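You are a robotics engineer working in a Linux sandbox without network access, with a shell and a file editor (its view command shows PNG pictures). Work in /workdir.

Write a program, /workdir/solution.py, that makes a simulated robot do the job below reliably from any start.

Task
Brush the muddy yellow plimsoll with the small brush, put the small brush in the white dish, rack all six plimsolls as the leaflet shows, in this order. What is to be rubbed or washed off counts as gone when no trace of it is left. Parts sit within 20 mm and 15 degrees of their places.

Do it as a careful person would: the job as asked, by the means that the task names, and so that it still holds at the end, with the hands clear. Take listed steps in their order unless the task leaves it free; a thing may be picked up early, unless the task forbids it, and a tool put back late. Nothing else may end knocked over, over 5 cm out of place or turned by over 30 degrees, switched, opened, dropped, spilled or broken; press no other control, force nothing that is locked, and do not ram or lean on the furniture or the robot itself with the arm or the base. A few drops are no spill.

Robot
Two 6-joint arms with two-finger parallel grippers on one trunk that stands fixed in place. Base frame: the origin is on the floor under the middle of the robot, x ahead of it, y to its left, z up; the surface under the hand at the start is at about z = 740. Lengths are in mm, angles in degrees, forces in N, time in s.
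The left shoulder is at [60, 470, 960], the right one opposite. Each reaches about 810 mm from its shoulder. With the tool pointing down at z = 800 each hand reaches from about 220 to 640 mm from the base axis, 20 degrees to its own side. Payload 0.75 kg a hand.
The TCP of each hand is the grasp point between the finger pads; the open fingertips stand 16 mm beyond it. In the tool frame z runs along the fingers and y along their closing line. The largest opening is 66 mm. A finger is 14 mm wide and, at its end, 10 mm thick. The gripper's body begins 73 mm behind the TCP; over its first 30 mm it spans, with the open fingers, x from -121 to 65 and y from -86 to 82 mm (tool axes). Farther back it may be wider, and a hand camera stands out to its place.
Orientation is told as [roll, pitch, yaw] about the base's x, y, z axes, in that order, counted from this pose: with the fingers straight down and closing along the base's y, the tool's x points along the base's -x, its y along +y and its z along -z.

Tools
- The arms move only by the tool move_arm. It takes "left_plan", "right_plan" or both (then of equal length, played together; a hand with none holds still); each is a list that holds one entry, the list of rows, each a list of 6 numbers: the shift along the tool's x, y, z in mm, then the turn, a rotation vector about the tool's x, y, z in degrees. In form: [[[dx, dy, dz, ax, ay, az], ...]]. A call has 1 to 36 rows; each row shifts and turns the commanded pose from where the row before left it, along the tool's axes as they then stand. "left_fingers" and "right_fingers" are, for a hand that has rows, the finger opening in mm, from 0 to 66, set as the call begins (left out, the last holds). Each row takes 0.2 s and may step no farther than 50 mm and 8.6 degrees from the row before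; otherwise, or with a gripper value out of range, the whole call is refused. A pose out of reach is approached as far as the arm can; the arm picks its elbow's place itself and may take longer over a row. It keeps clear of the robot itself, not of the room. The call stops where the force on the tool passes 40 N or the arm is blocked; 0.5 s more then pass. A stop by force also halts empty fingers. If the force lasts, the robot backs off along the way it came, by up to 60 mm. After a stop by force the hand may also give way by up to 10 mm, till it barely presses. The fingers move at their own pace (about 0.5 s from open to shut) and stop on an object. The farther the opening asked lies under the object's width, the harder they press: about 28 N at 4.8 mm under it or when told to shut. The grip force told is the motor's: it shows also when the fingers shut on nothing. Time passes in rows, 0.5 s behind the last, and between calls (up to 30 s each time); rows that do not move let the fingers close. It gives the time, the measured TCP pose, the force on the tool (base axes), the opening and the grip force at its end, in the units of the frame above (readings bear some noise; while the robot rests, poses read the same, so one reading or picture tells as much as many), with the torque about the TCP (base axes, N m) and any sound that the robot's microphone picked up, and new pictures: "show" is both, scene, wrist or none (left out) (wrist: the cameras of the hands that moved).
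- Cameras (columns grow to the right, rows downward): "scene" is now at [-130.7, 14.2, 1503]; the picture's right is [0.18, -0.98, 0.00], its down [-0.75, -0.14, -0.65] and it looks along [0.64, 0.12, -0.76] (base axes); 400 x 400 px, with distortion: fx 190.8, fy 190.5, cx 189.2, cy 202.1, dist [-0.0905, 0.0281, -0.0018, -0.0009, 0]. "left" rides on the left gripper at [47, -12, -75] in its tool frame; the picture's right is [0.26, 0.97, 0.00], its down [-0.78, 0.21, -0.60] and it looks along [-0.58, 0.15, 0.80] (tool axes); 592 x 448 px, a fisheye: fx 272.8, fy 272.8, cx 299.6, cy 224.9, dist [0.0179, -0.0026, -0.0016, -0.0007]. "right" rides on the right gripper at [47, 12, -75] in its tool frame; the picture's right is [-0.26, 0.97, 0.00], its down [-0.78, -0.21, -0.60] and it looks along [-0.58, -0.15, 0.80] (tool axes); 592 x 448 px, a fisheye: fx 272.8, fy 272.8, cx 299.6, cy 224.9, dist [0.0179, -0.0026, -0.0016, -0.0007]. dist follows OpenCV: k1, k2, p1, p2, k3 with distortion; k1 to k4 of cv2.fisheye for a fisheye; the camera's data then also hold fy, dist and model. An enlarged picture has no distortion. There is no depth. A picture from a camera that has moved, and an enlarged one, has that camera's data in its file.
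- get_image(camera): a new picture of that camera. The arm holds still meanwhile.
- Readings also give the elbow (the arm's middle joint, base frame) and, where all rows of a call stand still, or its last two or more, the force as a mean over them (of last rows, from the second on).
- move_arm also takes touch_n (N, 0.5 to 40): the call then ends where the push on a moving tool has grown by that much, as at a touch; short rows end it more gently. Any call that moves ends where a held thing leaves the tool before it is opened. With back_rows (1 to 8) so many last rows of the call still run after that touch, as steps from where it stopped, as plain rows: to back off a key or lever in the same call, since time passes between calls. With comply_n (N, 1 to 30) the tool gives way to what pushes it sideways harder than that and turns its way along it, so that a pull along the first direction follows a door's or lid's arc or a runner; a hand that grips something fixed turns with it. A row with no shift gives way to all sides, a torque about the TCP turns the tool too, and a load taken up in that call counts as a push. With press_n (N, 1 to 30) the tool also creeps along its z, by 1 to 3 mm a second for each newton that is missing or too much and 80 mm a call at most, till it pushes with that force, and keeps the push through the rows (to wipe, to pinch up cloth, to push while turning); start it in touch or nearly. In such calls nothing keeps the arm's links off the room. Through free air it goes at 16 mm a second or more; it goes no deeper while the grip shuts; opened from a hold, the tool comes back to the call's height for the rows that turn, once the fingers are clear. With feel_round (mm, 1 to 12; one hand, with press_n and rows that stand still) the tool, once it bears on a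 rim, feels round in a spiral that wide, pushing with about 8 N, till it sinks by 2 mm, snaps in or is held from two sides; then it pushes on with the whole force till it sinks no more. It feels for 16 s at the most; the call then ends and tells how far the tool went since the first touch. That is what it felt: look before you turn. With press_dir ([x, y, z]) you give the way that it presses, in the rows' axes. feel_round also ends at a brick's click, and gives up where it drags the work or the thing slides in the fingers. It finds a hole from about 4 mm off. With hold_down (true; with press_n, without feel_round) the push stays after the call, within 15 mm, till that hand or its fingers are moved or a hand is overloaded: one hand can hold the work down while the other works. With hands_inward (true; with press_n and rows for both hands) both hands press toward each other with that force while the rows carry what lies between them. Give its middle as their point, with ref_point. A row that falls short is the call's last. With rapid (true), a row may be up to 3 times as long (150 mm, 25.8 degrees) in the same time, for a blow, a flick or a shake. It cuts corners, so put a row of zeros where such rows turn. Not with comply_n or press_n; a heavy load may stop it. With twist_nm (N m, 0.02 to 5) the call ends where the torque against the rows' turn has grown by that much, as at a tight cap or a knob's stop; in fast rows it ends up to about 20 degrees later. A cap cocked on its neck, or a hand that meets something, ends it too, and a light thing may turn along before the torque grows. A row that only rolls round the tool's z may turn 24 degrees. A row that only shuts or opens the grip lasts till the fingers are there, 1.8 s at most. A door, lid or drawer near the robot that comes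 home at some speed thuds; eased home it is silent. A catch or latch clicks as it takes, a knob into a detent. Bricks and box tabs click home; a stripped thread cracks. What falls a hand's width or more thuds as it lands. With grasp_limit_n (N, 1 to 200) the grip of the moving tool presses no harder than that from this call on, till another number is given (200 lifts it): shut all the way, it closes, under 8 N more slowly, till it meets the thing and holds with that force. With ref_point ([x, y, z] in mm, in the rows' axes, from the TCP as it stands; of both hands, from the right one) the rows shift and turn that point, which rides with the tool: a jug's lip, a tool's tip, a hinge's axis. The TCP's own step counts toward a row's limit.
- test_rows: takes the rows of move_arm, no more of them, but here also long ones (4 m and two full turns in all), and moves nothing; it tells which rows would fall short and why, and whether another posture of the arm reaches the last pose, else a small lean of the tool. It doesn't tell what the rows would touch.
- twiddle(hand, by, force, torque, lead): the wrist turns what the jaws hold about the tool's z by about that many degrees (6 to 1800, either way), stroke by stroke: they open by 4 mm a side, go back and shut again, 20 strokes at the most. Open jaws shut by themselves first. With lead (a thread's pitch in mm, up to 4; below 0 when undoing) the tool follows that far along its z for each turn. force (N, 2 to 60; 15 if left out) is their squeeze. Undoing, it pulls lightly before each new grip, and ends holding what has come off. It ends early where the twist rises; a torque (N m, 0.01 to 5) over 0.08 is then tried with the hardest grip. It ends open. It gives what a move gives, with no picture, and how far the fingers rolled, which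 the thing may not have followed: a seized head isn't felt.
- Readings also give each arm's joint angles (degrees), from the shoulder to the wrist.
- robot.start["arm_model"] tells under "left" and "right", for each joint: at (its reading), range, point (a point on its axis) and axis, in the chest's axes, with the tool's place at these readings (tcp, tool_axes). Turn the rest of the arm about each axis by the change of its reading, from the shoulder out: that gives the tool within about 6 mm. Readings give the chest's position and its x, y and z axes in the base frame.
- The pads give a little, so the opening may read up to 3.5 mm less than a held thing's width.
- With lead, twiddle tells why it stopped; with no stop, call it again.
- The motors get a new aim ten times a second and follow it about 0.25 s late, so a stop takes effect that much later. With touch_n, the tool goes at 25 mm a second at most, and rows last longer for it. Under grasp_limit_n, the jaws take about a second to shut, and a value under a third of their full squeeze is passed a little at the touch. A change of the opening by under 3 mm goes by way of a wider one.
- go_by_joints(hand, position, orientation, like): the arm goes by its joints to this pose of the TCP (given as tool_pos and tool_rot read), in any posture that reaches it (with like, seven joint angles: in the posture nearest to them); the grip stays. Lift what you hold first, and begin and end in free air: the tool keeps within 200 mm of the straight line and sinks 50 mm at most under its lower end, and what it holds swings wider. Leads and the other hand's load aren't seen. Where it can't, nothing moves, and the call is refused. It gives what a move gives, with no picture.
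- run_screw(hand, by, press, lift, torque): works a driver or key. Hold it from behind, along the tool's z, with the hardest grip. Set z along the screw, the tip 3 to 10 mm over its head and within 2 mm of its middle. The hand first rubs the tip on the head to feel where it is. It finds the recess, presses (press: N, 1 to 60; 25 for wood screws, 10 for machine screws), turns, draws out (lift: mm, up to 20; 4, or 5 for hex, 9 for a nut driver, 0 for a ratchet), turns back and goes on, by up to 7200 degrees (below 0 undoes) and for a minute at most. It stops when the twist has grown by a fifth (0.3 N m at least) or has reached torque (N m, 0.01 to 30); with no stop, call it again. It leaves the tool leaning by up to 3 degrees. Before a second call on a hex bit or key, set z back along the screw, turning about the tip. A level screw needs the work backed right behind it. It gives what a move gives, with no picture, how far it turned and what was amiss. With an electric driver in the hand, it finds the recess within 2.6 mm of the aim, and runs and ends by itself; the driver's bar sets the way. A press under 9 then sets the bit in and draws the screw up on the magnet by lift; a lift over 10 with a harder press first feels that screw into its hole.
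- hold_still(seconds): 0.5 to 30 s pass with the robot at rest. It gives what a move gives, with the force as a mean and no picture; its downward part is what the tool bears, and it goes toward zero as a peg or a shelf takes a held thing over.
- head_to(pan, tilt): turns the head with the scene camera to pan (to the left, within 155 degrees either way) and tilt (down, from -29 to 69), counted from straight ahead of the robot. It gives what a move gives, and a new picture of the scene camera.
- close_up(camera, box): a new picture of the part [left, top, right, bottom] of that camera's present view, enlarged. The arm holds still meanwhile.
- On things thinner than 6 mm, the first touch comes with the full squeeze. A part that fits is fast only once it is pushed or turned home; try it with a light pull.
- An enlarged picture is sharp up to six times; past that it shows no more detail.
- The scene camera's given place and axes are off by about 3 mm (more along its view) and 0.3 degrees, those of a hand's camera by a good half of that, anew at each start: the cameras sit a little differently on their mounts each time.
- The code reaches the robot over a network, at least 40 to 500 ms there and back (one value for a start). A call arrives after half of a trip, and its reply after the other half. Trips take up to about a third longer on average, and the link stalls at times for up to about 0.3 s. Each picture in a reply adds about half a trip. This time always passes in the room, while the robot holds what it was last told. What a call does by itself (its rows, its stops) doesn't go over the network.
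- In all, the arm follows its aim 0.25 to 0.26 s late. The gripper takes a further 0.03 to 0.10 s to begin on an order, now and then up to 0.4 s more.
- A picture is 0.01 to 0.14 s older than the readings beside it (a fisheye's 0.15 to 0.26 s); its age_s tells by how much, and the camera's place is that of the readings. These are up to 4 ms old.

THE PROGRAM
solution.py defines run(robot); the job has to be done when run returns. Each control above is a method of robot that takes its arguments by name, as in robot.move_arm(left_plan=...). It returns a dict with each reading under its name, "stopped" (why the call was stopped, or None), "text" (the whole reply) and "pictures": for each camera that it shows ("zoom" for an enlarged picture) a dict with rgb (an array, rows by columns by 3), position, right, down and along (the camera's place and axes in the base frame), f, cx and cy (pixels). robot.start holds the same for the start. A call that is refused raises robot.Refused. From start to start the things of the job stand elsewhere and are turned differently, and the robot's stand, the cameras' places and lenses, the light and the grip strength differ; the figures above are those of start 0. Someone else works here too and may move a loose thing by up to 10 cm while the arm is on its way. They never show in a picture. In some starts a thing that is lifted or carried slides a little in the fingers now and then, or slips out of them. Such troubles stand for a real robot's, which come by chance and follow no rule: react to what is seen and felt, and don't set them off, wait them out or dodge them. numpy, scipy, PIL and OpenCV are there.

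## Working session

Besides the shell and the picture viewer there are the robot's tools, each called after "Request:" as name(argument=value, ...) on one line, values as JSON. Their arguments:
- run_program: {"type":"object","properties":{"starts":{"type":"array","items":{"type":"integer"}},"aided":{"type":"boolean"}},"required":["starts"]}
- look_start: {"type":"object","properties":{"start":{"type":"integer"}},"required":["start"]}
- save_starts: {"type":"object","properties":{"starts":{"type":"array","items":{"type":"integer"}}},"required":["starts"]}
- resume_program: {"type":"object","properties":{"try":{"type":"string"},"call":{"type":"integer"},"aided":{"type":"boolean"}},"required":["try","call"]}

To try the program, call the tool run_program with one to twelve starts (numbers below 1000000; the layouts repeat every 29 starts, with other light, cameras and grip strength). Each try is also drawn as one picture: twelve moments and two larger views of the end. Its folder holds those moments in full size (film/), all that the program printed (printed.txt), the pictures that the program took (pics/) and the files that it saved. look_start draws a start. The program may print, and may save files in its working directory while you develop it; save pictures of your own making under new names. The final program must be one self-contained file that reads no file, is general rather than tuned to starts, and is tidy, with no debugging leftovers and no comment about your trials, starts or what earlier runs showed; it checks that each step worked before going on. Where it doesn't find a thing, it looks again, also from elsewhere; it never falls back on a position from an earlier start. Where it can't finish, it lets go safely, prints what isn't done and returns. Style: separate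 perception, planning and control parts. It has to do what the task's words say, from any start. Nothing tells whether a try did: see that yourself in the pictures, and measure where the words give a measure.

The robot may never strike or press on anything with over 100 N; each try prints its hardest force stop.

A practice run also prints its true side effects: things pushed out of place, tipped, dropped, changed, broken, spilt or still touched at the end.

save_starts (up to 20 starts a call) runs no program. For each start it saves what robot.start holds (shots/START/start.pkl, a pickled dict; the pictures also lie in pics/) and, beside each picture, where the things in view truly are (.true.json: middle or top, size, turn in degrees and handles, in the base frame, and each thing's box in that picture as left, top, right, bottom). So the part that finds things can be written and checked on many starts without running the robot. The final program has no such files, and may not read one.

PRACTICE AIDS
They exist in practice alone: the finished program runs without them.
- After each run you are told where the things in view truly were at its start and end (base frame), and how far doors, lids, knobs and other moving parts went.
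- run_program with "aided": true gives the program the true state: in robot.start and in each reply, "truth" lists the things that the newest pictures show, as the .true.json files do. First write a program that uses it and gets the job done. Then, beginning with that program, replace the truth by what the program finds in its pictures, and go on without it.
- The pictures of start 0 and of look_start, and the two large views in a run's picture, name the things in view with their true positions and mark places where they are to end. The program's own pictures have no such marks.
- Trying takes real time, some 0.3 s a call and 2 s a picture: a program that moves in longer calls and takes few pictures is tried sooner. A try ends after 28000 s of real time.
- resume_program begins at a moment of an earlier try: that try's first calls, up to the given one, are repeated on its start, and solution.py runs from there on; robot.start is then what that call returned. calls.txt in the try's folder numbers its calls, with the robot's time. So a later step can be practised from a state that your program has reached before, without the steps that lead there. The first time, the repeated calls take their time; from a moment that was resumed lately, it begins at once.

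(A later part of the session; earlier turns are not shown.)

```bash
cd /workdir; ls; wc -l src/*.py; cat src/p4b_pushing.py
```

```text
__pycache__
bak
dev
pics
runs
shots
solution.py
src
start0
   224 src/p1_geometry.py
   289 src/p2_shapes.py
   573 src/p3_perception.py
   483 src/p4a_planning.py
   342 src/p4b_pushing.py
   462 src/p5_control.py
   214 src/p6_job.py
  2587 total

# =============================================================================
# Planning: pushing a thing to where the fingers have room to take it
# =============================================================================

class Chart:
    """Distances to the obstacles on a lattice round a spot on the table, to try many positions at once."""

    CELL, SPAN, MARGIN, LEVELS, FAR, ARM = 2.0, 78, 110, 130, 14.0, 590.0

    def __init__(self, frame, parts):
        """The rack is fixed and takes no harm from a graze, so it counts as a little thinner."""
        self.frame = frame
        across = np.arange(-self.SPAN - self.MARGIN, self.SPAN + self.MARGIN + 1, dtype=np.float32) * self.CELL
        axes = across, across, np.arange(self.LEVELS, dtype=np.float32) * self.CELL
        field = np.full([len(axis) for axis in axes], self.FAR, np.float32)
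        for pose, solid in parts:
            corners = carry(inverse(frame) @ pose, solid.corners)
            cut = tuple(slice(*np.searchsorted(axis, (low - self.FAR, high + self.FAR)))
                        for axis, low, high in zip(axes, corners.min(0), corners.max(0)))
            x, y, z = np.ix_(*(axis[part] for axis, part in zip(axes, cut)))
            faces = (solid.faces @ inverse(pose) @ frame + (0, 0, 0, 2 * (solid in RACK.solids))).astype(np.float32)
            field[cut] = np.minimum(field[cut], reduce(np.maximum, (a * x + b * y + d + c * z for a, b, c, d in faces)))
        self.field = np.ascontiguousarray(np.moveaxis(field.clip(-self.FAR) * 4, 2, 0).round(), np.int8)
        self.from_above = np.minimum.accumulate(self.field[::-1])[::-1]
        self.stations = np.stack(np.meshgrid(*[across[self.MARGIN:-self.MARGIN]] * 2, [0], indexing="ij"), -1)[:, :, 0]

    def room(self, points, field, every=1):
        """The clearance of the points, when shifted to each station, or to every few."""
        x, y, z = np.round(points / self.CELL).astype(int).T
        inside = (np.maximum(abs(x), abs(y)) <= self.MARGIN) & (z < self.LEVELS)
        windows = sliding_window_view(field, self.stations.shape[:2], axis=(1, 2))[..., ::every, ::every]
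        return windows[z[inside].clip(0), x[inside] + self.MARGIN, y[inside] + self.MARGIN].min(0) / np.float32(4)

    def spare_reach(self, tool, every=1):
        """By how much the nearer arm is long enough for a tool pose, when shifted to each station."""
        wrist = carry(raised(tool, HOVER / 2), (0, 0, -WRIST_TO_TCP))
        shoulders = carry(inverse(self.frame), [SHOULDER[hand][:3, 3] for hand in HANDS]) - wrist
        x, y = self.stations[::every, :1, X], self.stations[:1, ::every, Y]
        return self.ARM - np.sqrt(np.minimum(*((x - a) ** 2 + (y - b) ** 2 + c ** 2 for a, b, c in shoulders)))

    def cells(self, at):
        return tuple(np.clip(np.round(part / self.CELL).astype(int) + self.SPAN, 0, 2 * self.SPAN)
                     for part in (at.real, at.imag))


class Slider:
    """How a flat-lying thing gives way to fingers. Points of the plane are complex, angles in radians."""

    FRICTION, SPAN = 0.15, 240

    def __init__(self, shape):
        sides, bounds = compass(24) @ (1, 1j), (shape.skin[:, :2] @ compass(24).T).max(0)
        heights = grid(*[range(-self.SPAN, self.SPAN + 1)] * 2) @ compass(24).T - bounds
        self.distances, self.normals = heights.max(1), sides[heights.argmax(1)]
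        self.gyration = 0.75 * bounds.max()

    def cells(self, points):
        x, y = (np.clip(part + self.SPAN + 0.5, 0, 2 * self.SPAN).astype(int) for part in (points.real, points.imag))
        return x * (2 * self.SPAN + 1) + y

    def apart(self, points, angle):
        """How far from the thing, which is turned by an angle, the nearest of each row of points is."""
        return self.distances[self.cells(points / np.exp(1j * angle))].min(-1)

    def yielded(self, outline, way, at, angle):
        """The thing's position and angle once it is out of the way of a finger that has gone some way."""
        spin = np.exp(1j * angle)
        points = (outline - at[..., None]) / spin[..., None]
        point = np.take_along_axis(points, self.distances[self.cells(points)].argmin(-1)[..., None], -1)[..., 0]
        lever, inward, way = 1j * point, -self.normals[self.cells(point)], way / spin
        force = (way - lever * (way * lever.conj()).real / (self.gyration ** 2 + abs(lever) ** 2)) / inward
        force = inward * (1 + 1j * np.clip(force.imag / np.maximum(force.real, 1e-3), -self.FRICTION, self.FRICTION))
        turning = (force * lever.conj()).real / self.gyration ** 2
        depth = np.maximum(-self.distances[self.cells(point)], 0)
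        amount = depth / np.maximum(((force + lever * turning) / inward).real, 0.4)
        return at + force * amount * spin, angle + turning * amount


@dataclass
class Push:
    """The tool comes in to `start` and goes straight to `end`; the thing should then be at `outcome`."""
    hand: str
    opening: float
    pinch: bool         # whether the fingers hold an end of the thing on the way
    start: Place
    end: Place
    outcome: Place
    prospect: float     # what it will still cost, after that, to take the thing


class PushPlanner:
    """Maps what it costs to push a thing clear from each pose near its own, and chooses pushes by that map."""

    TURNS, STEP, COARSE, TIP_Z, TOUCH_Z = 36, 3.0, 3, 15.0, 30.0
    WAYS = np.array([1, 1j, -1, -1j])
    STRIDES = (2, 3, 4, 6, 8, 11)       # the lengths of the map's pushes, in its cells
    ERRORS = np.array([0, 3j, -3j])     # of the fingers' place, to either side of their way
    SNUG, DOUBT, LOST = 2.0, 14.0, 225.0

    def __init__(self, planner, name):
        world = planner.world
        self.planner, self.name, self.shape = planner, name, world.things[name].shape
        self.random, self.slider = np.random.default_rng(len(planner.setbacks)), Slider(self.shape)
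        spot = (inverse(world.pose("rack")) @ world.pose(name))[:2, 3]
        self.origin = shift(*np.round(spot / Chart.CELL) * Chart.CELL)
        self.chart = Chart(world.pose("rack") @ self.origin, planner.solids([name]))
        self.cell = self.COARSE * self.chart.CELL
        self.map_attitudes()
        self.map_prospects(world.ground)

    def state(self):
        """The thing's position and angle in the chart."""
        world = self.planner.world
        pose = inverse(world.pose("rack") @ self.origin) @ world.pose(self.name)
        return pose[:2, 3] @ (1, 1j), np.radians(yaw_of(pose))

    def holds_good(self):
        return self.planner.world.things[self.name].shape is self.shape and abs(self.state()[0]) < 80

    @staticmethod
    def outline(points, count=12):
        """So many points evenly round some points of the plane; far away if there are none."""
        if not len(points):
            return np.full(count, 1e4 + 0j)
        ring = points[np.argmax(points @ compass(16).T, 0)[np.r_[:16, 0]]] @ (1, 1j)
        along = np.r_[0, np.cumsum(abs(np.diff(ring)))]
        return np.interp(np.arange(count) * along[-1] / count, along, ring)

    def attitudes_of_hand(self):
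        """(tool, opening) with one finger or both low enough to push, and neither likely to graze the top."""
        leans = [(a, b) for a, b in grid(*[range(-45, 46, 15)] * 2) if a * b == 0 or abs(a) <= 30 and -30 <= b < 0]
        for lean, yaw, opening in itertools.product(leans, (0, 90, 180, 270), (0, 16, 52)):
            tool = turn(Y, lean[1]) @ turn(X, lean[0]) @ turn(Z, yaw) @ POINTING_DOWN
            low, high = sorted(finger[:, Z].min() for finger in np.split(carry(tool, finger_points(opening)), 2))
            both = high - low < 18
            lift = min(self.TIP_Z - low, self.TIP_Z + 6 - high) if both else self.TIP_Z - low
            if (both or high + lift > self.TOUCH_Z + 6) and carry(tool, BODY_SKIN)[:, Z].min() + lift > 52:
                yield raised(tool, lift), opening

    def map_attitudes(self):
        """For each attitude: where the hand can be, and the outlines of its fingers at the thing's height.

        It comes in along its fingers; a flank may then glance off an edge, but an end would land on it.
        """
        chart, self.attitudes, tips, rooms = self.chart, [], [], []
        for tool, opening in self.attitudes_of_hand():
            within = chart.spare_reach(tool) > 0
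            within[[0, -1]] = within[:, [0, -1]] = False
            if within.any():
                points = hand_points(opening)
                ends = np.vstack([points[points[:, Z] > 10] - (0, 0, back) for back in np.arange(0, ENTRY, 4)])
                beside = np.minimum(chart.room(carry(tool, points), chart.field),
                                    chart.room(carry(tool @ shift(z=-ENTRY), points), chart.from_above))
                above = np.minimum(beside, chart.room(carry(tool, ends), chart.field) - 1.5)
                rooms.append(np.where(within, [above, beside], 0))
                fingers = np.split(carry(tool, finger_points(opening)), 2)
                tips.append([self.outline(finger[finger[:, Z] < self.TOUCH_Z, :2]) for finger in fingers])
                self.attitudes.append((tool, opening))
        self.tips, (self.room_above, self.room_beside) = np.array(tips), np.moveaxis(rooms, 1, 0)

    def cost(self, room, length):
        """Of a push so long, in which the hand has so much room."""
        return np.where(room > self.SNUG, 8 + length / 12 + np.maximum(8 - room, 0) ** 2 / 3, self.LOST)

    def closing_in(self, attitude, start, ways, angle):
        """Of hands placed about the thing, those that are just clear of it, each with the ways that lead to it."""
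        tips = self.tips[attitude].reshape(len(start), -1) + start[:, None]
        clear = self.slider.apart(tips, angle)
        near = np.flatnonzero((clear > 3.5) & (clear < 3.5 + self.cell))
        k, way = np.nonzero(self.slider.apart(tips[near, None] + 8 * ways[:, None], angle) < clear[near, None] - 3)
        return attitude[near[k]], start[near[k]], way

    def advanced(self, attitude, hand, way, at, angle):
        """The thing's position and angle once the hand has gone one more step."""
        for finger in (0, 1):
            at, angle = self.slider.yielded(self.tips[attitude, finger] + hand[..., None], way, at, angle)
        return at, angle

    def shifted(self, maps, margin, fill):
        """Windows on maps: entry [..., i, j] is a map as seen i - margin and j - margin cells further on."""
        padded = np.pad(maps, [(0, 0)] * (maps.ndim - 2) + [(margin, margin)] * 2, constant_values=fill)
        return sliding_window_view(padded, maps.shape[-2:], axis=(-2, -1))

    def map_runs(self):
        """For each stride, way and attitude: the cost of a push that begins in each cell."""
        runs = np.zeros((len(self.STRIDES), 4, *self.room_above[:, ::self.COARSE, ::self.COARSE].shape), np.uint8)
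        for k, way in enumerate(self.WAYS):
            room = self.room_above
            for far in range(1, self.STRIDES[-1] * self.COARSE + 1):
                room = np.minimum(room, np.roll(self.room_beside, -far * int(way.real + way.imag), 1 + k % 2))
                if far / self.COARSE in self.STRIDES:
                    best = ndimage.maximum_filter1d(room, self.COARSE, 2 - k % 2)[:, ::self.COARSE, ::self.COARSE]
                    runs[self.STRIDES.index(far / self.COARSE), k] = self.cost(best, far * self.chart.CELL)
        return runs

    def moves(self, angle, runs, margin):
        """The steps (turns and cells) that pushes give the thing at an angle, and their cost in each cell.

        A push also costs as much as its outcome may differ from the whole step that stands for it.
        """
        spots = grid(*[np.arange(-margin, margin + 1) * self.cell] * 2) @ (1, 1j)
        spots = spots[self.slider.apart(spots[:, None], angle) < 56]
        attitude, start = np.repeat(np.arange(len(self.tips)), len(spots)), np.tile(spots, len(self.tips))
        attitude, start, way = self.closing_in(attitude, start, self.WAYS, angle)
        towards, pushes = self.WAYS[way, None], []
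        at, turned = (np.full((len(start), 2), value) for value in (0j, angle))
        for far in np.arange(1, self.STRIDES[-1] * self.cell / self.STEP + 1) * self.STEP:
            hand = start[:, None] + (far + self.ERRORS[1:]) * towards
            at, turned = self.advanced(attitude[:, None], hand, towards, at, turned)
            if far / self.cell in self.STRIDES:
                ends = np.dstack([(turned - angle) * self.TURNS / (2 * np.pi), at.real / self.cell, at.imag / self.cell])
                step = ends.mean(1, keepdims=True).round()
                doubt = np.linalg.norm(ends - step, axis=2).mean(1) * self.DOUBT
                pushes.append(np.c_[step[:, 0], doubt, 0 * way + self.STRIDES.index(far / self.cell), way, attitude,
                                    start.real / self.cell + margin, start.imag / self.cell + margin])
        pushes = np.vstack(pushes).round().astype(int)
        pushes = pushes[pushes[:, :3].any(1) & (pushes[:, 3] < 256 - self.LOST)]
        pushes = pushes[np.lexsort(pushes[:, :3].T)]
        groups = np.split(pushes, np.flatnonzero(np.diff(pushes[:, :3], axis=0).any(1)) + 1)
        return (np.array([group[0, :3] for group in groups]),
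                np.array([(runs[tuple(group[:, 4:].T)] + group[:, 3, None, None].astype(np.uint8)).min(0)
                          for group in groups]))

    def map_taking(self):
        """For each turn and cell: the cost of taking the thing there, or of first pulling it out by an end."""
        chart, points, costs = self.chart, hand_points(self.shape.width + PLAY), []
        grasps = [(cost, grasp, chart.from_above) for cost, grasp in grasps_of(self.shape, (0, -25, 25))]
        grasps += [(8, pinch, chart.field) for pinch in self.shape.pinches]
        for yaw in np.arange(self.TURNS) * 360 / self.TURNS:
            least = self.LOST
            for cost, grasp, field in grasps:
                tool = turn(Z, yaw) @ grasp
                room, spare = chart.room(carry(tool, points), field, self.COARSE), chart.spare_reach(tool, self.COARSE)
                effort = 2 * (cost + chart.FAR - room) + np.maximum(30 - spare, 0) / 3
                least = np.minimum(least, np.where((spare > 0) & (room > 5), effort, self.LOST))
            costs.append(least)
        return np.array(costs, np.float32)

    def map_prospects(self, ground, margin=19):
        """Value iteration over the thing's poses; the blur stands for the chance in each push's outcome."""
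        chart, angles = self.chart, np.arange(self.TURNS) * 2 * np.pi / self.TURNS
        on_table = ground.distance(carry(chart.frame, chart.stations)) < 15
        self.fits = np.array([np.where(on_table, chart.room(carry(turn(Z, yaw), self.shape.skin), chart.field), -9)
                              for yaw in np.degrees(angles)])
        blocked = self.fits[:, ::self.COARSE, ::self.COARSE] < -1
        runs, in_the_way = self.shifted(self.map_runs(), margin, self.LOST), self.shifted(blocked, margin, True)
        moves = []
        for k, angle in enumerate(angles):
            steps, costs = self.moves(angle, runs, margin)
            *_, end = way = [tuple((((k, margin, margin) + (steps * part).round().astype(int)) % (self.TURNS, 99, 99)).T)
                             for part in (0.33, 0.67, 1)]
            moves.append((end, np.where(np.any([in_the_way[cells] for cells in way], 0), np.uint8(self.LOST), costs)))
        prospect = taking = self.map_taking()
        for _ in range(14):
            prospect = np.where(blocked, ndimage.minimum_filter(np.where(blocked, self.LOST, prospect), 3) + 15, prospect)
            self.prospect = ndimage.gaussian_filter(prospect.clip(0, self.LOST), 0.6, mode=("wrap", "nearest", "nearest"))
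            ahead = self.shifted(self.prospect, margin, self.LOST)
            prospect = np.minimum(taking, [(ahead[end] + costs).min(0) for end, costs in moves])

    def look_up(self, at, angle):
        """The thing's clearance and its prospect at some poses."""
        turns, middle = angle * self.TURNS / (2 * np.pi), self.chart.SPAN / self.COARSE
        return (self.fits[(np.round(turns).astype(int) % self.TURNS, *self.chart.cells(at))],
                ndimage.map_coordinates(self.prospect, [turns, at.real / self.cell + middle, at.imag / self.cell + middle],
                                        order=1, mode="grid-wrap"))

    def some(self, room, count):
        """Indices of so many at random; rather those with little room, which are the rarer."""
        return np.argsort(self.random.random(len(room)) * room ** 2)[:count]

    def sample(self, origin, angle, count=12000):
        """Pushes that the hand has room to begin: attitude, start and way."""
        stations, ways = self.chart.stations @ (1, 1j, 0), compass(16) @ (1, 1j)
        attitude, x, y = np.nonzero((self.room_above > self.SNUG) & (self.slider.apart(stations[..., None] - origin, angle) < 56))
        keep = self.some(self.room_above[attitude, x, y], 15 * count)
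        attitude, start, way = self.closing_in(attitude[keep], stations[x[keep], y[keep]] - origin, ways, angle)
        start, way = start + origin, ways[way]
        room = np.minimum(self.room_above[(attitude, *self.chart.cells(start))],
                          self.room_beside[(attitude, *self.chart.cells(start + 12 * way))])
        keep = np.flatnonzero(room > self.SNUG)
        keep = keep[self.some(room[keep], count)]
        return attitude[keep], start[keep], way[keep]

    def outcomes(self, origin, turned):
        """Rows of: cost, prospect, attitude, the hand's start and end, the thing's position and angle.

        Each push is also tried with the fingers a little off, and its prospect is the mean of those tries.
        """
        attitude, start, way = self.sample(origin, turned)
        at, angle = (np.full((len(start), len(self.ERRORS)), value) for value in (origin, turned))
        fits, prospect = self.look_up(at, angle)
        room, least, rows = self.room_above[(attitude, *self.chart.cells(start))], min(fits.min(initial=2) - 1, 0.5), []
        for length in self.STEP * np.arange(1, 29):
            hand = start + way * length
            hands = hand[:, None] + way[:, None] * self.ERRORS
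            at, angle = self.advanced(attitude[:, None], hands, way[:, None], at, angle)
            room = np.minimum(room, self.room_beside[(attitude, *self.chart.cells(hand))])
            fits, ahead = self.look_up(at, angle)
            prospect = np.where(fits > least, ahead, prospect)
            moved = abs(at[:, 0] - origin) + abs(angle[:, 0] - turned) * self.slider.gyration
            alive = (room > self.SNUG) & (fits[:, 0] > least)
            rows.append(np.c_[self.cost(room, length), prospect.mean(1), attitude, start, hand, at[:, 0], angle[:, 0]][
                alive & (moved > 6)])
            attitude, start, way, at, angle, room, prospect = (
                values[alive] for values in (attitude, start, way, at, angle, room, prospect))
        return np.vstack(rows)

    def pulls(self):
        """Ways to pinch an end of the thing and draw it along its length; first those with the most room."""
        world, opening, pulls = self.planner.world, self.shape.width + PLAY, []
        pose, obstacles, points = world.pose(self.name), self.planner.obstacles([self.name]), hand_points(opening)
        for pinch, length in itertools.product(self.shape.pinches, (20, 35, 50)):
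            way = [pose @ shift(x=np.sign(pinch[X, 3]) * far) for far in np.arange(0, length + 1, 5)]
            tools = [spot @ pinch for spot in way] + [pose @ pinch @ shift(z=-back) for back in (15, 30, ENTRY)]
            room = min(obstacles.distance(tool, points, 8) for tool in tools)
            if room > 0.5 and all(obstacles.distance(spot, self.shape.skin, 4) > -1 for spot in way):
                end = inverse(self.chart.frame) @ way[-1]
                prospect = self.look_up(end[:2, 3:].T @ (1, 1j), np.radians([yaw_of(end)]))[1][0]
                poses = [inverse(self.chart.frame) @ place for place in (pose @ pinch, way[-1] @ pinch)] + [end]
                pulls.append((self.cost(room + 2, length) + prospect - 8, prospect, opening, poses, True))
        return sorted(pulls, key=lambda pull: pull[0])

    def pushes(self):
        """The most promising pushes, in the same form: total cost, prospect, opening, poses, whether it pinches."""
        rows = self.outcomes(*self.state())
        for cost, prospect, attitude, start, end, at, angle in rows[np.argsort(rows[:, :2].real.sum(1))][:6000]:
            tool, opening = self.attitudes[int(attitude.real)]
            poses = [shift(point.real, point.imag) @ pose
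                     for point, pose in ((start, tool), (end, tool), (at, turn(Z, np.degrees(angle.real))))]
            yield (cost + prospect).real, prospect.real, opening, poses, False

    def plan(self):
        """The most promising push or pull that an arm can make; None if none leads anywhere."""
        world = self.planner.world
        for _, prospect, opening, poses, pinch in heapq.merge(self.pulls(), self.pushes(), key=lambda move: move[0]):
            places = [Place("rack", self.origin @ pose) for pose in poses]
            strain, hand = min((sum(self.planner.strain(hand, place.where(world)) for place in places[:2]), hand)
                               for hand in HANDS)
            if np.isfinite(strain) and prospect < self.LOST - 20:
                return Push(hand, opening, pinch, *places, prospect)
        return None
```

```bash
cd /workdir; cat src/p1_geometry.py src/p2_shapes.py
```

```text
"""Brush the muddy plimsoll, put the brush in the dish, rack the six plimsolls.

The file has five parts:
  geometry    frames, the arm's kinematics and the shapes of the things
  perception  fits those shapes to pictures, and calibrates the arms by doing so
  planning    chooses grasps, stopping places, paths and brush strokes
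  control     moves the arms and checks each step
  the job     the steps of the task, in their order
Lengths are in mm, angles in degrees; a pose is a 4 x 4 matrix.
"""
import heapq
import itertools
from contextlib import contextmanager
from dataclasses import dataclass, replace
from functools import partial, reduce

import cv2
import numpy as np
from numpy.lib.stride_tricks import sliding_window_view
from scipy import ndimage
from scipy.interpolate import PchipInterpolator, griddata
from scipy.spatial import ConvexHull
from scipy.spatial.transform import Rotation


class Trouble(Exception):
    """A step did not work; the message says what was seen or felt."""


# =============================================================================
# Geometry: frames
# =============================================================================

X, Y, Z = 0, 1, 2
TABLE_Z = 740.0
HANDS = ("left", "right")


def other(hand):
    return HANDS[1 - HANDS.index(hand)]


def unit(v):
    return v / (np.linalg.norm(v, axis=-1, keepdims=True) + 1e-12)


def shift(x=0.0, y=0.0, z=0.0):
    pose = np.eye(4)
    pose[:3, 3] = x, y, z
    return pose


def turn(axis, degrees):
    c, s = np.cos(np.radians(degrees)), np.sin(np.radians(degrees))
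    i, j = (axis + 1) % 3, (axis + 2) % 3
    pose = np.eye(4)
    pose[i, i], pose[i, j], pose[j, i], pose[j, j] = c, -s, s, c
    return pose


def flat(x, y, z, yaw):
    return shift(x, y, z) @ turn(Z, yaw)


def inverse(pose):
    out = np.eye(4)
    out[:3, :3] = pose[:3, :3].T
    out[:3, 3] = -pose[:3, :3].T @ pose[:3, 3]
    return out


def carry(pose, points):
    """The points of a frame, told in its parent frame."""
    return np.asarray(points, float) @ pose[:3, :3].T + pose[:3, 3]


def nudge(pose, step):
    """The pose shifted by step[:3] and turned about its origin by step[3:], in the parent's axes."""
    out = pose.copy()
    out[:3, :3] = cv2.Rodrigues(np.radians(step[3:]))[0] @ pose[:3, :3]
    out[:3, 3] += step[:3]
    return out


def step_between(a, b):
    """The shift and rotation vector that lead from pose a to pose b, in a's axes."""
    between = inverse(a) @ b
    return np.r_[between[:3, 3], Rotation.from_matrix(between[:3, :3]).as_rotvec(degrees=True)]


def gap(a, b):
    """How far apart two poses are, in mm and in degrees."""
    step = step_between(a, b)
    return np.linalg.norm(step[:3]), np.linalg.norm(step[3:])


def blend(a, b, part):
    return a @ nudge(np.eye(4), step_between(a, b) * part)


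def yaw_of(pose):
    return np.degrees(np.arctan2(pose[Y, X], pose[X, X]))


def tilt_of(pose):
    return np.degrees(np.arccos(np.clip(pose[Z, Z], -1, 1)))


def grid(*axes):
    return np.array(list(itertools.product(*axes)), float)


class Solid:
    """The convex hull of some points."""

    def __init__(self, points):
        hull = ConvexHull(points)
        self.corners = hull.points[hull.vertices]
        self.faces = np.unique(hull.equations.round(3), axis=0)
        self.triangles = hull.points[hull.simplices]
        self.middle = (self.corners.min(0) + self.corners.max(0)) / 2
        self.radius = np.linalg.norm(self.corners - self.middle, axis=1).max()

    def distance(self, points):
        """A lower bound of each point's distance; negative inside."""
        return (points @ self.faces[:, :3].T + self.faces[:, 3]).max(-1)

    def hides(self, eye, points, margin=0.0):
        """Whether the solid, grown by a margin, lies between the eye and each point."""
        height = self.faces[:, :3] @ eye + self.faces[:, 3] - margin
        slope = (points - eye) @ self.faces[:, :3].T
        part = -height / np.where(slope == 0, 1e-9, slope)
        enter = np.where(slope < 0, part, 0).max(1)
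        leave = np.where(slope >= 0, part, 0.99).min(1)
        return enter < np.minimum(leave, 0.99)

    def skin(self, spacing):
        """Points on the surface, about so far apart."""
        points = []
        for a, b, c in self.triangles:
            n = int(max(np.linalg.norm(e) for e in (a - b, b - c, c - a)) / spacing) + 1
            points += [a + (b - a) * i / n + (c - a) * j / n
                       for i in range(n + 1) for j in range(n + 1 - i)]
        points = np.array(points)
        first = np.unique((points / spacing).round(), axis=0, return_index=True)[1]
        return np.vstack([self.corners, points[first]])


def box(xs, ys, zs):
    return Solid(grid(xs, ys, zs))


def compass(count):
    """Unit vectors evenly round the circle."""
    angle = np.linspace(0, 2 * np.pi, count, endpoint=False)
    return np.c_[np.cos(angle), np.sin(angle)]


def prism(outline, zs):
    return Solid([(x, y, z) for x, y in outline for z in zs])


# =============================================================================
# Geometry: the arms
# =============================================================================

SHOULDER = {"left": shift(60, 470, 960), "right": shift(60, -470, 960)}
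MIRROR = {"left": -1.0, "right": 1.0}
UPPER_ARM, FOREARM, WRIST_TO_TCP, ELBOW_OFFSET = 305.8, 300.0, 199.8, 11.23
POINTING_DOWN = turn(Y, 180)
FULLY_OPEN = 66.0


def arm_frames(hand, joints):
    """The poses of the upper arm, the forearm and the tool at these six joint angles."""
    m = MIRROR[hand]
    upper = SHOULDER[hand] @ turn(Z, m * joints[0]) @ turn(Y, joints[1] + ELBOW_OFFSET)
    fore = upper @ shift(z=UPPER_ARM) @ turn(Y, joints[2] - ELBOW_OFFSET)
    wrist = fore @ shift(z=FOREARM) @ turn(Z, m * joints[3]) @ turn(Y, joints[4])
    return upper, fore, wrist @ turn(Z, m * joints[5]) @ shift(z=WRIST_TO_TCP)


def tool_at(hand, joints):
    return arm_frames(hand, joints)[2]


def joints_for(hand, tool):
    """The elbow-up joint angles that give this tool pose, or None beyond reach."""
    wrist = tool[:3, 3] - tool[:3, Z] * WRIST_TO_TCP - SHOULDER[hand][:3, 3]
    far = np.linalg.norm(wrist)
    bend = (far ** 2 - UPPER_ARM ** 2 - FOREARM ** 2) / (2 * UPPER_ARM * FOREARM)
    if abs(bend) > 1:
        return None
    rise = np.arccos((UPPER_ARM ** 2 + far ** 2 - FOREARM ** 2) / (2 * UPPER_ARM * far))
    swing, upper, bend = np.degrees([np.arctan2(wrist[Y], wrist[X]),
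                                     np.arccos(wrist[Z] / far) - rise, np.arccos(bend)])
    rest = (turn(Z, swing) @ turn(Y, upper + bend)).T[:3, :3] @ tool[:3, :3]
    roll, pitch, spin = np.degrees([np.arctan2(rest[Y, Z], rest[X, Z]),
                                    np.arccos(np.clip(rest[Z, Z], -1, 1)),
                                    np.arctan2(rest[Z, Y], -rest[Z, X])])
    m = MIRROR[hand]
    return np.array([m * swing, upper - ELBOW_OFFSET, bend + ELBOW_OFFSET, m * roll, pitch, m * spin])


FINGER_CORNERS = np.array([(x, y, z) for x, z, thick in (
    (10, 16, 10), (18, -12, 21), (28, -42, 25), (30, -70, 27),
    (-4, 16, 10), (-13, -12, 21), (-26, -52, 24), (-24, -70, 27)) for y in (0, thick)], float)
FINGERS = {side: Solid(FINGER_CORNERS * (1, side, 1)) for side in (1, -1)}
HAND_BODY = (box((-40, 32), (-86, 86), (-125, -70)), box((-121, -30), (-26, 26), (-125, -66)),
             box((30, 66), (-26, 26), (-110, -68)), box((-35, 35), (-35, 35), (-235, -125)))
ARM_LINK = box((-40, 40), (-40, 40), (-30, 330))
STAND = box((-300, 180), (-800, 800), (0, 840))     # the robot keeps its hands out of this
FINGER_SKIN = {side: solid.skin(7) for side, solid in FINGERS.items()}
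BODY_SKIN = np.vstack([solid.skin(22) for solid in HAND_BODY])


def finger_solids(tool, opening):
    return [(tool @ shift(y=side * opening / 2), solid) for side, solid in FINGERS.items()]


def finger_points(opening):
    return np.vstack([skin + (0, side * opening / 2, 0) for side, skin in FINGER_SKIN.items()])


# =============================================================================
# Geometry: the things
#
# Each shape has its origin on the surface that it stands on, and gives
#   solids   convex parts, for clearance and for what hides what
#   marks    (tint, weight, points): the tints expected on it and around it
#   edges()  (tint, points, outward, along): where a tint ends, seen from an eye
# What is carried also gives its skin, its width between the fingers, and
#   holds    (cost, pose): where the TCP may take it, from straight above
#   pinches  tool poses that get hold of just an end of it, enough to drag it
# =============================================================================

def skyline(points, normals, eye, axes=(0, 1)):
    """The places where a gridded surface turns away from the eye."""
    facing = (normals * unit(eye - points)).sum(-1)
    both, found = np.concatenate([points, normals], -1), []
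    for axis in axes:
        f, b = np.moveaxis(facing, axis, 0), np.moveaxis(both, axis, 0)
        turns = f[:-1] * f[1:] < 0
        part = (f[:-1][turns] / (f[:-1][turns] - f[1:][turns]))[:, None]
        found.append(b[:-1][turns] * (1 - part) + b[1:][turns] * part)
    found = np.vstack(found)
    return found[:, :3], found[:, 3:], np.cross(found[:, 3:], eye - found[:, :3])


def oval(half_x, half_y, z, count=20):
    ring = compass(count)
    return np.c_[np.sign(ring) * np.abs(ring) ** 0.6 * (half_x, half_y), np.full(count, z)]


class Plimsoll:
    """Toe towards +x; side is 1 for a left shoe and -1 for a right one."""

    # x, inner y, outer y, top of the sole, top of the upper, lean, and two fullness exponents
    SECTIONS = np.array([
        [-73.6, -1.7, 4.2, 15.4, 42.7, -0.5, 0.51, 0.81],
        [-71.6, -9.3, 11.0, 15.4, 45.4, -0.3, 0.47, 0.83],
        [-66.0, -15.4, 16.7, 15.0, 45.1, 0.0, 0.41, 0.84],
        [-56.0, -19.0, 20.2, 14.0, 42.9, -0.1, 0.41, 0.81],
        [-42.0, -18.6, 20.8, 13.2, 41.2, -0.7, 0.45, 0.74],
        [-26.0, -16.4, 21.1, 12.8, 45.8, -2.0, 0.56, 0.74],
        [-12.0, -15.4, 21.8, 12.8, 43.3, -1.5, 0.61, 0.69],
        [2.0, -18.3, 24.0, 13.0, 34.6, -0.4, 0.67, 0.55],
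        [18.0, -23.2, 25.8, 12.6, 33.7, -0.6, 0.72, 0.60],
        [34.0, -25.4, 24.8, 12.2, 32.3, -0.2, 0.77, 0.69],
        [46.0, -26.1, 22.9, 12.3, 30.1, -0.2, 0.80, 0.74],
        [55.6, -24.7, 18.7, 12.4, 26.4, 0.1, 0.82, 0.75],
        [64.0, -20.5, 13.0, 12.6, 23.5, 0.0, 0.85, 0.75],
        [71.0, -14.0, 6.0, 13.0, 19.5, 0.0, 0.85, 0.75],
        [75.0, -6.0, -2.0, 13.0, 14.5, 0.0, 0.85, 0.75]])
    CANVAS_END, TOE_MIDDLE = 11, np.array([52.0, 0, 28])
    yaws = np.arange(-180, 180, 10)
    width, pinches = 39.0, ()

    def __init__(self, colour, side):
        self.colour, self.side = colour, side
        self.canvas, self.normals, lengthwise, across = self.surface(0, self.CANVAS_END, 34, 25)
        self.hems = [(np.s_[:, 0], -across, lengthwise), (np.s_[:, -1], across, lengthwise),
                     (np.s_[-1, :], lengthwise, across)]
        whole = self.surface(0, len(self.SECTIONS) - 1, len(self.SECTIONS), 7)[0]
        self.solids = [Solid(np.vstack([part.reshape(-1, 3), part[:, [0, -1]].reshape(-1, 3) * (1, 1, 0)]))
                       for part in (whole[[0, 2, 3, 5, 6]], whole[[6, 8, 10, 12, 14]])]
        self.uppers = [Solid(whole[rows].reshape(-1, 3)) for rows in ([0, 2, 3, 5, 6], [6, 7], [7, 8, 10, 11])]
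        self.sole = Solid(np.vstack([whole[:, [0, -1]].reshape(-1, 3) * (0.97, 0.85, z) for z in (0, 0.8)]))
        self.skin = np.vstack([solid.skin(14) for solid in self.solids])
        self.toe = self.surface(8, 14, 30, 41)[0].reshape(-1, 3)
        self.holds = [(cost, shift(x, side * y, 24))
                      for cost, x, y in ((0, -25, 2.3), (0.2, -38, 1.4), (0.6, -50, 0.8))]
        self.anchor = colour, np.array([25.0, 0, 30])
        self.marks = [(colour, 1.0, self.canvas[2::3, 4:21:4].reshape(-1, 3)),
                      ("white", 0.3, grid((61, 67), np.array([-12, -4, 4]) * side, [22])),
                      (colour, -0.8, oval(90, 42, 25))]

    def surface(self, first, last, rows, columns):
        """Points, normals and both tangents of the upper between two of its sections."""
        loft = PchipInterpolator(np.arange(len(self.SECTIONS)), self.SECTIONS)
        x, inner, outer, sole, top, lean, a, b = loft(np.linspace(first, last, rows)).T[..., None]
        even = np.linspace(0, np.pi, columns)
        angle = even / 2 + np.pi * (1 - np.cos(even)) / 4
        c, rise = np.cos(angle), np.abs(np.sin(angle)) ** b
        y = (inner + outer) / 2 + (outer - inner) / 2 * np.sign(c) * np.abs(c) ** a + lean * rise
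        points = np.stack([x + 0 * y, self.side * y, sole + (top - sole) * rise], -1)
        lengthwise, across = np.gradient(points, axis=(0, 1))
        return points, unit(np.cross(across, lengthwise)) * self.side, lengthwise, across

    def edges(self, eye):
        points, outward, along = skyline(self.canvas, self.normals, eye)
        past = eye + 5 * (points + 2 * unit(outward) - eye)
        inner = np.any([part.hides(eye, past) for part in self.uppers], axis=0)
        parts = [(points[~inner], outward[~inner], along[~inner])]
        facing = (self.normals * unit(eye - self.canvas)).sum(-1)
        for hem, outward, along in self.hems:
            parts.append([a[hem][facing[hem] > 0.1] for a in (self.canvas, outward, along)])
        points, outward, along = (np.vstack(a) for a in zip(*parts))
        laces = (abs(points[:, Y]) < 11) & (points[:, Z] > 30) & (abs(points[:, X] + 20) < 42)
        shown = ~(laces | self.sole.hides(eye, points))
        return [(self.colour, points[shown], outward[shown], along[shown])]

    def tipped(self, up):
        """The shoe with its side towards up * y uppermost; it is held between its sole and its vamp."""
        outer = up == self.side
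        flank = self.canvas[2::3, ::1 if outer else -1]
        marks = [(self.colour, 1.0, flank[:, 1:7:2].reshape(-1, 3)), ("white", 0.4, flank[:, 0] * (1, 1, 0.6))]
        holds = [(cost, (x, up * 9, 17)) for cost, x in ((0, 16), (0.2, 26), (0.5, 6))]
        return Tipped(self, up * (100 if outer else 110), marks, holds, 34.0)


def toe_shift(before, after):
    """How far a shoe's toe has moved between two of its poses."""
    return np.linalg.norm(carry(after, Plimsoll.TOE_MIDDLE) - carry(before, Plimsoll.TOE_MIDDLE))


class Slab:
    """A block of one tint with rounded corners and edges: the brush's back, the dish's rim."""

    yaws = np.arange(-180, 180, 10)

    def __init__(self, tint, half_x, half_y, corner, low, high, fillet, spacing=4.0):
        self.tint = tint
        centres = np.array([(1, 1), (-1, 1), (-1, -1), (1, -1), (1, 1)]) * (half_x - corner, half_y - corner)
        ring = []
        for k, (a, b) in enumerate(zip(centres, centres[1:])):
            ring += [(*a, 90 * k + angle) for angle in (0, 30, 60, 90)]
            parts = np.linspace(0, 1, int(np.linalg.norm(b - a) / spacing))[1:-1]
            ring += [(*(a + (b - a) * part), 90 * k + 90) for part in parts]
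        x, y, bearing = np.array(ring).T[..., None]
        bearing, rise = np.radians(bearing), np.radians([-90, -60, -30, -1, 1, 30, 60, 90])
        self.normals = np.stack(np.broadcast_arrays(
            np.cos(bearing) * np.cos(rise), np.sin(bearing) * np.cos(rise), np.sin(rise)), -1)
        self.points = fillet * self.normals + np.stack(np.broadcast_arrays(
            x + (corner - fillet) * np.cos(bearing), y + (corner - fillet) * np.sin(bearing),
            np.where(rise > 0, high - fillet, low + fillet)), -1)
        outline = [(a * (half_x - cut), b * (half_y - 0.6 * corner + cut))
                   for a, b, cut in grid((1, -1), (1, -1), (0, 0.6 * corner))]
        self.solids = [prism(outline, (0, high))]
        self.anchor = tint, np.array([half_x - 5, 0, high])
        rim, outward = self.points[::3, 4], self.normals[::3, 4]
        self.marks = [(tint, 1.0, rim - 5 * outward), (tint, -0.9, rim + 14 * outward)]

    def edges(self, eye):
        return [(self.tint, *skyline(self.points, self.normals, eye, axes=(1,)))]


class Dish(Slab):
    """A white tray with a low wall."""

    FLOOR = 4.0

    def __init__(self):
        super().__init__("white", 77.0, 45.5, 17.5, 10.0, 16.8, 1.6)
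        self.solids = [prism(self.solids[0].corners[:, :2], (0, self.FLOOR - 1))]
        for side in (1, -1):
            self.solids += [box((-69, 69), (side * 38, side * 45.5), (0, 16.8)),
                            box((side * 69, side * 77), (-38, 38), (0, 16.8))]


class Brush(Slab):
    """A wooden back on grey bristles, which hide its underside."""

    def __init__(self):
        super().__init__("wood", 52.5, 18.3, 8.4, 16.6, 31.5, 3.5, spacing=2.5)
        self.bristles = Solid(np.vstack([grid((-48, 48), (-15.5, 15.5), [0]), grid((-45, 45), (-13.5, 13.5), [16])]))
        self.roots = self.points[:, 0] * (0.91, 0.88, 1)
        self.skin, self.width = self.solids[0].skin(12), 36.6
        self.holds = [((x / 24) ** 2, shift(x, 0, 24)) for x in (0, -15, 15, -30, 30, -40, 40)]
        self.pinches = [turn(Z, end) @ shift(x, 0, 25) @ turn(Y, lean) @ turn(Z, flip) @ POINTING_DOWN
                        for x, lean, flip in ((54, 30, 0), (48, 30, 180), (52, 48, 180)) for end in (0, 180)]

    def edges(self, eye):
        points, outward, along = skyline(self.points, self.normals, eye)
        shown, sight, out = ~self.bristles.hides(eye, points), unit(eye - self.roots), self.normals[:, 3]
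        bare = ((sight * out).sum(1) > 0.15) & (sight[:, Z] < -0.15)
        return [(self.tint, points[shown], outward[shown], along[shown]),
                (self.tint, self.roots[bare], -out[bare], np.cross(out[bare], (0, 0, 1)))]

    def tipped(self):
        """The brush on its side; it is held between its back and its bristles."""
        marks = [(tint, weight, grid(np.linspace(-42, 42, 8), [y], zs))
                 for tint, weight, y, zs in (("wood", 0.6, 18.3, (22, 26)), ("bristle", 0.5, 14, (5, 10)))]
        holds = [((x / 60) ** 2 + cost, (x, y, 15.7)) for x in (0, -25, 25, -36, 36) for cost, y in ((0, 10), (2, 18))]
        return Tipped(self, 80, marks, holds, 31.5)

    def upturned(self):
        """The brush on its back, where only a rim of wood shows round the bristles."""
        rim = np.vstack([grid(np.linspace(-42, 42, 7), (-18, 18), [20]), grid((-52, 52), (-7, 7), [20])])
        marks = [("wood", 0.9, rim), ("bristle", 0.6, grid(np.linspace(-40, 40, 6), (-8, 8), [2]))]
        return Tipped(self, 180, marks, [((x / 60) ** 2, (x, 0, 10)) for x in (0, -25, 25, -36, 36)], self.width)


class Tipped:
    """A shape that lies rolled over on its side or its back, in a frame that stands level on the table."""

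    yaws, pinches = np.arange(-180, 180, 10), ()

    def __init__(self, upright, roll, marks, holds, width):
        """The marks, and the points to hold it by, are told in the upright shape's frame."""
        self.upright, self.width, self.lie = upright, width, turn(X, roll)
        skin = carry(self.lie, upright.skin)
        self.lie[1:3, 3] = -(skin[:, Y].min() + skin[:, Y].max()) / 2, -skin[:, Z].min()
        self.skin = carry(self.lie, upright.skin)
        self.solids = [Solid(carry(self.lie, solid.corners)) for solid in upright.solids]
        self.holds = [(cost, self.lie @ shift(*point) @ turn(X, -90 * round(roll / 90))) for cost, point in holds]
        self.marks = [(tint, weight, carry(self.lie, points)) for tint, weight, points in marks]
        tint, _, points = self.marks[0]
        self.anchor = tint, points[len(points) // 2]
        self.marks.append((tint, -0.8, oval(*(self.skin.max(0)[:2] + 16), 25)))

    def edges(self, eye):
        turned = self.lie[:3, :3].T
        return [(tint, carry(self.lie, points), outward @ turned, along @ turned)
                for tint, points, outward, along in self.upright.edges(carry(inverse(self.lie), eye))]


class Rack:
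    """Four bars along y; the front rail, at -x, bears a red, a yellow and a blue strip."""

    BARS_X, BAR_Z, BAR_RADIUS = (-54.4, -16.2, 22.0, 57.4), 58.3, 5.0
    STRIP_X, STRIP_Z, STRIP_HALF = -78.0, (34.7, 56.9), 73.3
    STRIP_Y = {"red": 165.0, "yellow": 0.0, "blue": -165.0}
    HALF_DEPTH, HALF_WIDTH, PAIR_HALF = 74.0, 255.3, 36.5
    TOP = BAR_Z + BAR_RADIUS
    yaws = np.arange(-30, 31, 2)

    def __init__(self):
        self.solids = [Solid([(x + a, y, self.BAR_Z + b) for a, b in compass(8) * 5.2 for y in (-250, 250)])
                       for x in self.BARS_X]
        self.solids.append(box((self.STRIP_X, -72), (-250, 250), (33, 59)))
        for y in (-self.HALF_WIDTH, self.HALF_WIDTH):
            self.solids.append(box((-70, 70), (y - 7.5, y + 7.5), (43, 64)))
            self.solids += [prism(compass(8) * radius + (x, y), (0, height))
                            for x in (-self.HALF_DEPTH, self.HALF_DEPTH) for radius, height in ((10.5, 69), (13.5, 7))]
        self.anchor = "yellow", np.array([self.STRIP_X, 0, 46])
        self.marks = [(colour, 1.0, grid([self.STRIP_X], y + np.linspace(-66, 66, 12), [46]))
                      for colour, y in self.STRIP_Y.items()]
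        self.marks.append(("steel", 1.0, grid(self.BARS_X, np.linspace(-220, 220, 7), [self.BAR_Z])))

    def edges(self, eye):
        bars = grid(self.BARS_X, np.linspace(-230, 230, 21), [self.BAR_Z])
        out = unit(np.cross(eye - bars, (0, 1, 0)))
        out = np.vstack([out, -out])
        found = [("steel", np.vstack([bars, bars]) + out * self.BAR_RADIUS, out, 0 * out + (0, 1, 0))]
        for colour, y in self.STRIP_Y.items():
            if unit(eye - (self.STRIP_X, y, 46))[X] < -0.15:
                long = grid([self.STRIP_X], y + np.linspace(-66, 66, 10), self.STRIP_Z)
                short = grid([self.STRIP_X], (y - self.STRIP_HALF, y + self.STRIP_HALF), np.linspace(39, 53, 6))
                outward = np.vstack([(long - (0, 0, 46)) * (0, 0, 1), (short - (0, y, 0)) * (0, 1, 0)])
                found.append((colour, np.vstack([long, short]), outward, np.cross(outward, (1, 0, 0))))
        return found

    def place_of(self, shoe):
        """Where the leaflet shows a shoe: over its colour's strip, heel to the front, left shoe at left."""
        return shift(0, self.STRIP_Y[shoe.colour] + shoe.side * self.PAIR_HALF, self.TOP)


class Leaflet:
    """A card that leans back towards +x from its lower edge."""

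    HALF_WIDTH, UP = 210.0, np.array([134.0, 0, 265])
    yaws = np.arange(-24, 25, 4)

    def __init__(self):
        self.solids = [Solid([(x, y, z) for x, z in ((0, 0), (134, 265), (193, 0)) for y in (-210, 210)])]
        self.anchor = "white", self.at([0.96], [-60])[0]
        self.marks = [("white", 1.0, np.vstack([self.at([0.96], np.linspace(-190, 0, 8)),
                                                self.at(np.linspace(0.5, 0.9, 5), (-202, 202))])),
                      ("white", -1.0, np.vstack([self.at([1.05], np.linspace(-190, 190, 8)),
                                                 self.at(np.linspace(0.5, 0.9, 5), (-224, 224))]))]

    def at(self, heights, ys):
        return np.array([self.UP * h + (0, y, 0) for h in heights for y in ys])

    def edges(self, eye):
        top = self.at([1], np.linspace(-200, 200, 20))
        sides = self.at(np.linspace(0.05, 0.95, 14), (-self.HALF_WIDTH, self.HALF_WIDTH))
        outward = np.vstack([0 * top + self.UP, sides * (0, 1, 0)])
        return [("white", np.vstack([top, sides]), outward, np.cross(outward, np.cross(self.UP, (0, 1, 0))))]


BRUSH = Brush()
DISH = Dish()
RACK = Rack()
LEAFLET = Leaflet()
COLOURS = ("red", "yellow", "blue")     # in the order of the leaflet's steps
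PLIMSOLLS = {f"{word} {colour} plimsoll": Plimsoll(colour, side)
             for colour in COLOURS for word, side in (("left", 1), ("right", -1))}
SHAPES = {"rack": RACK, "leaflet": LEAFLET, "dish": DISH, **PLIMSOLLS, "brush": BRUSH}
TIPPED = {"brush": [BRUSH.tipped(), BRUSH.upturned()],
          **{name: [shoe.tipped(1), shoe.tipped(-1)] for name, shoe in PLIMSOLLS.items()}}
```

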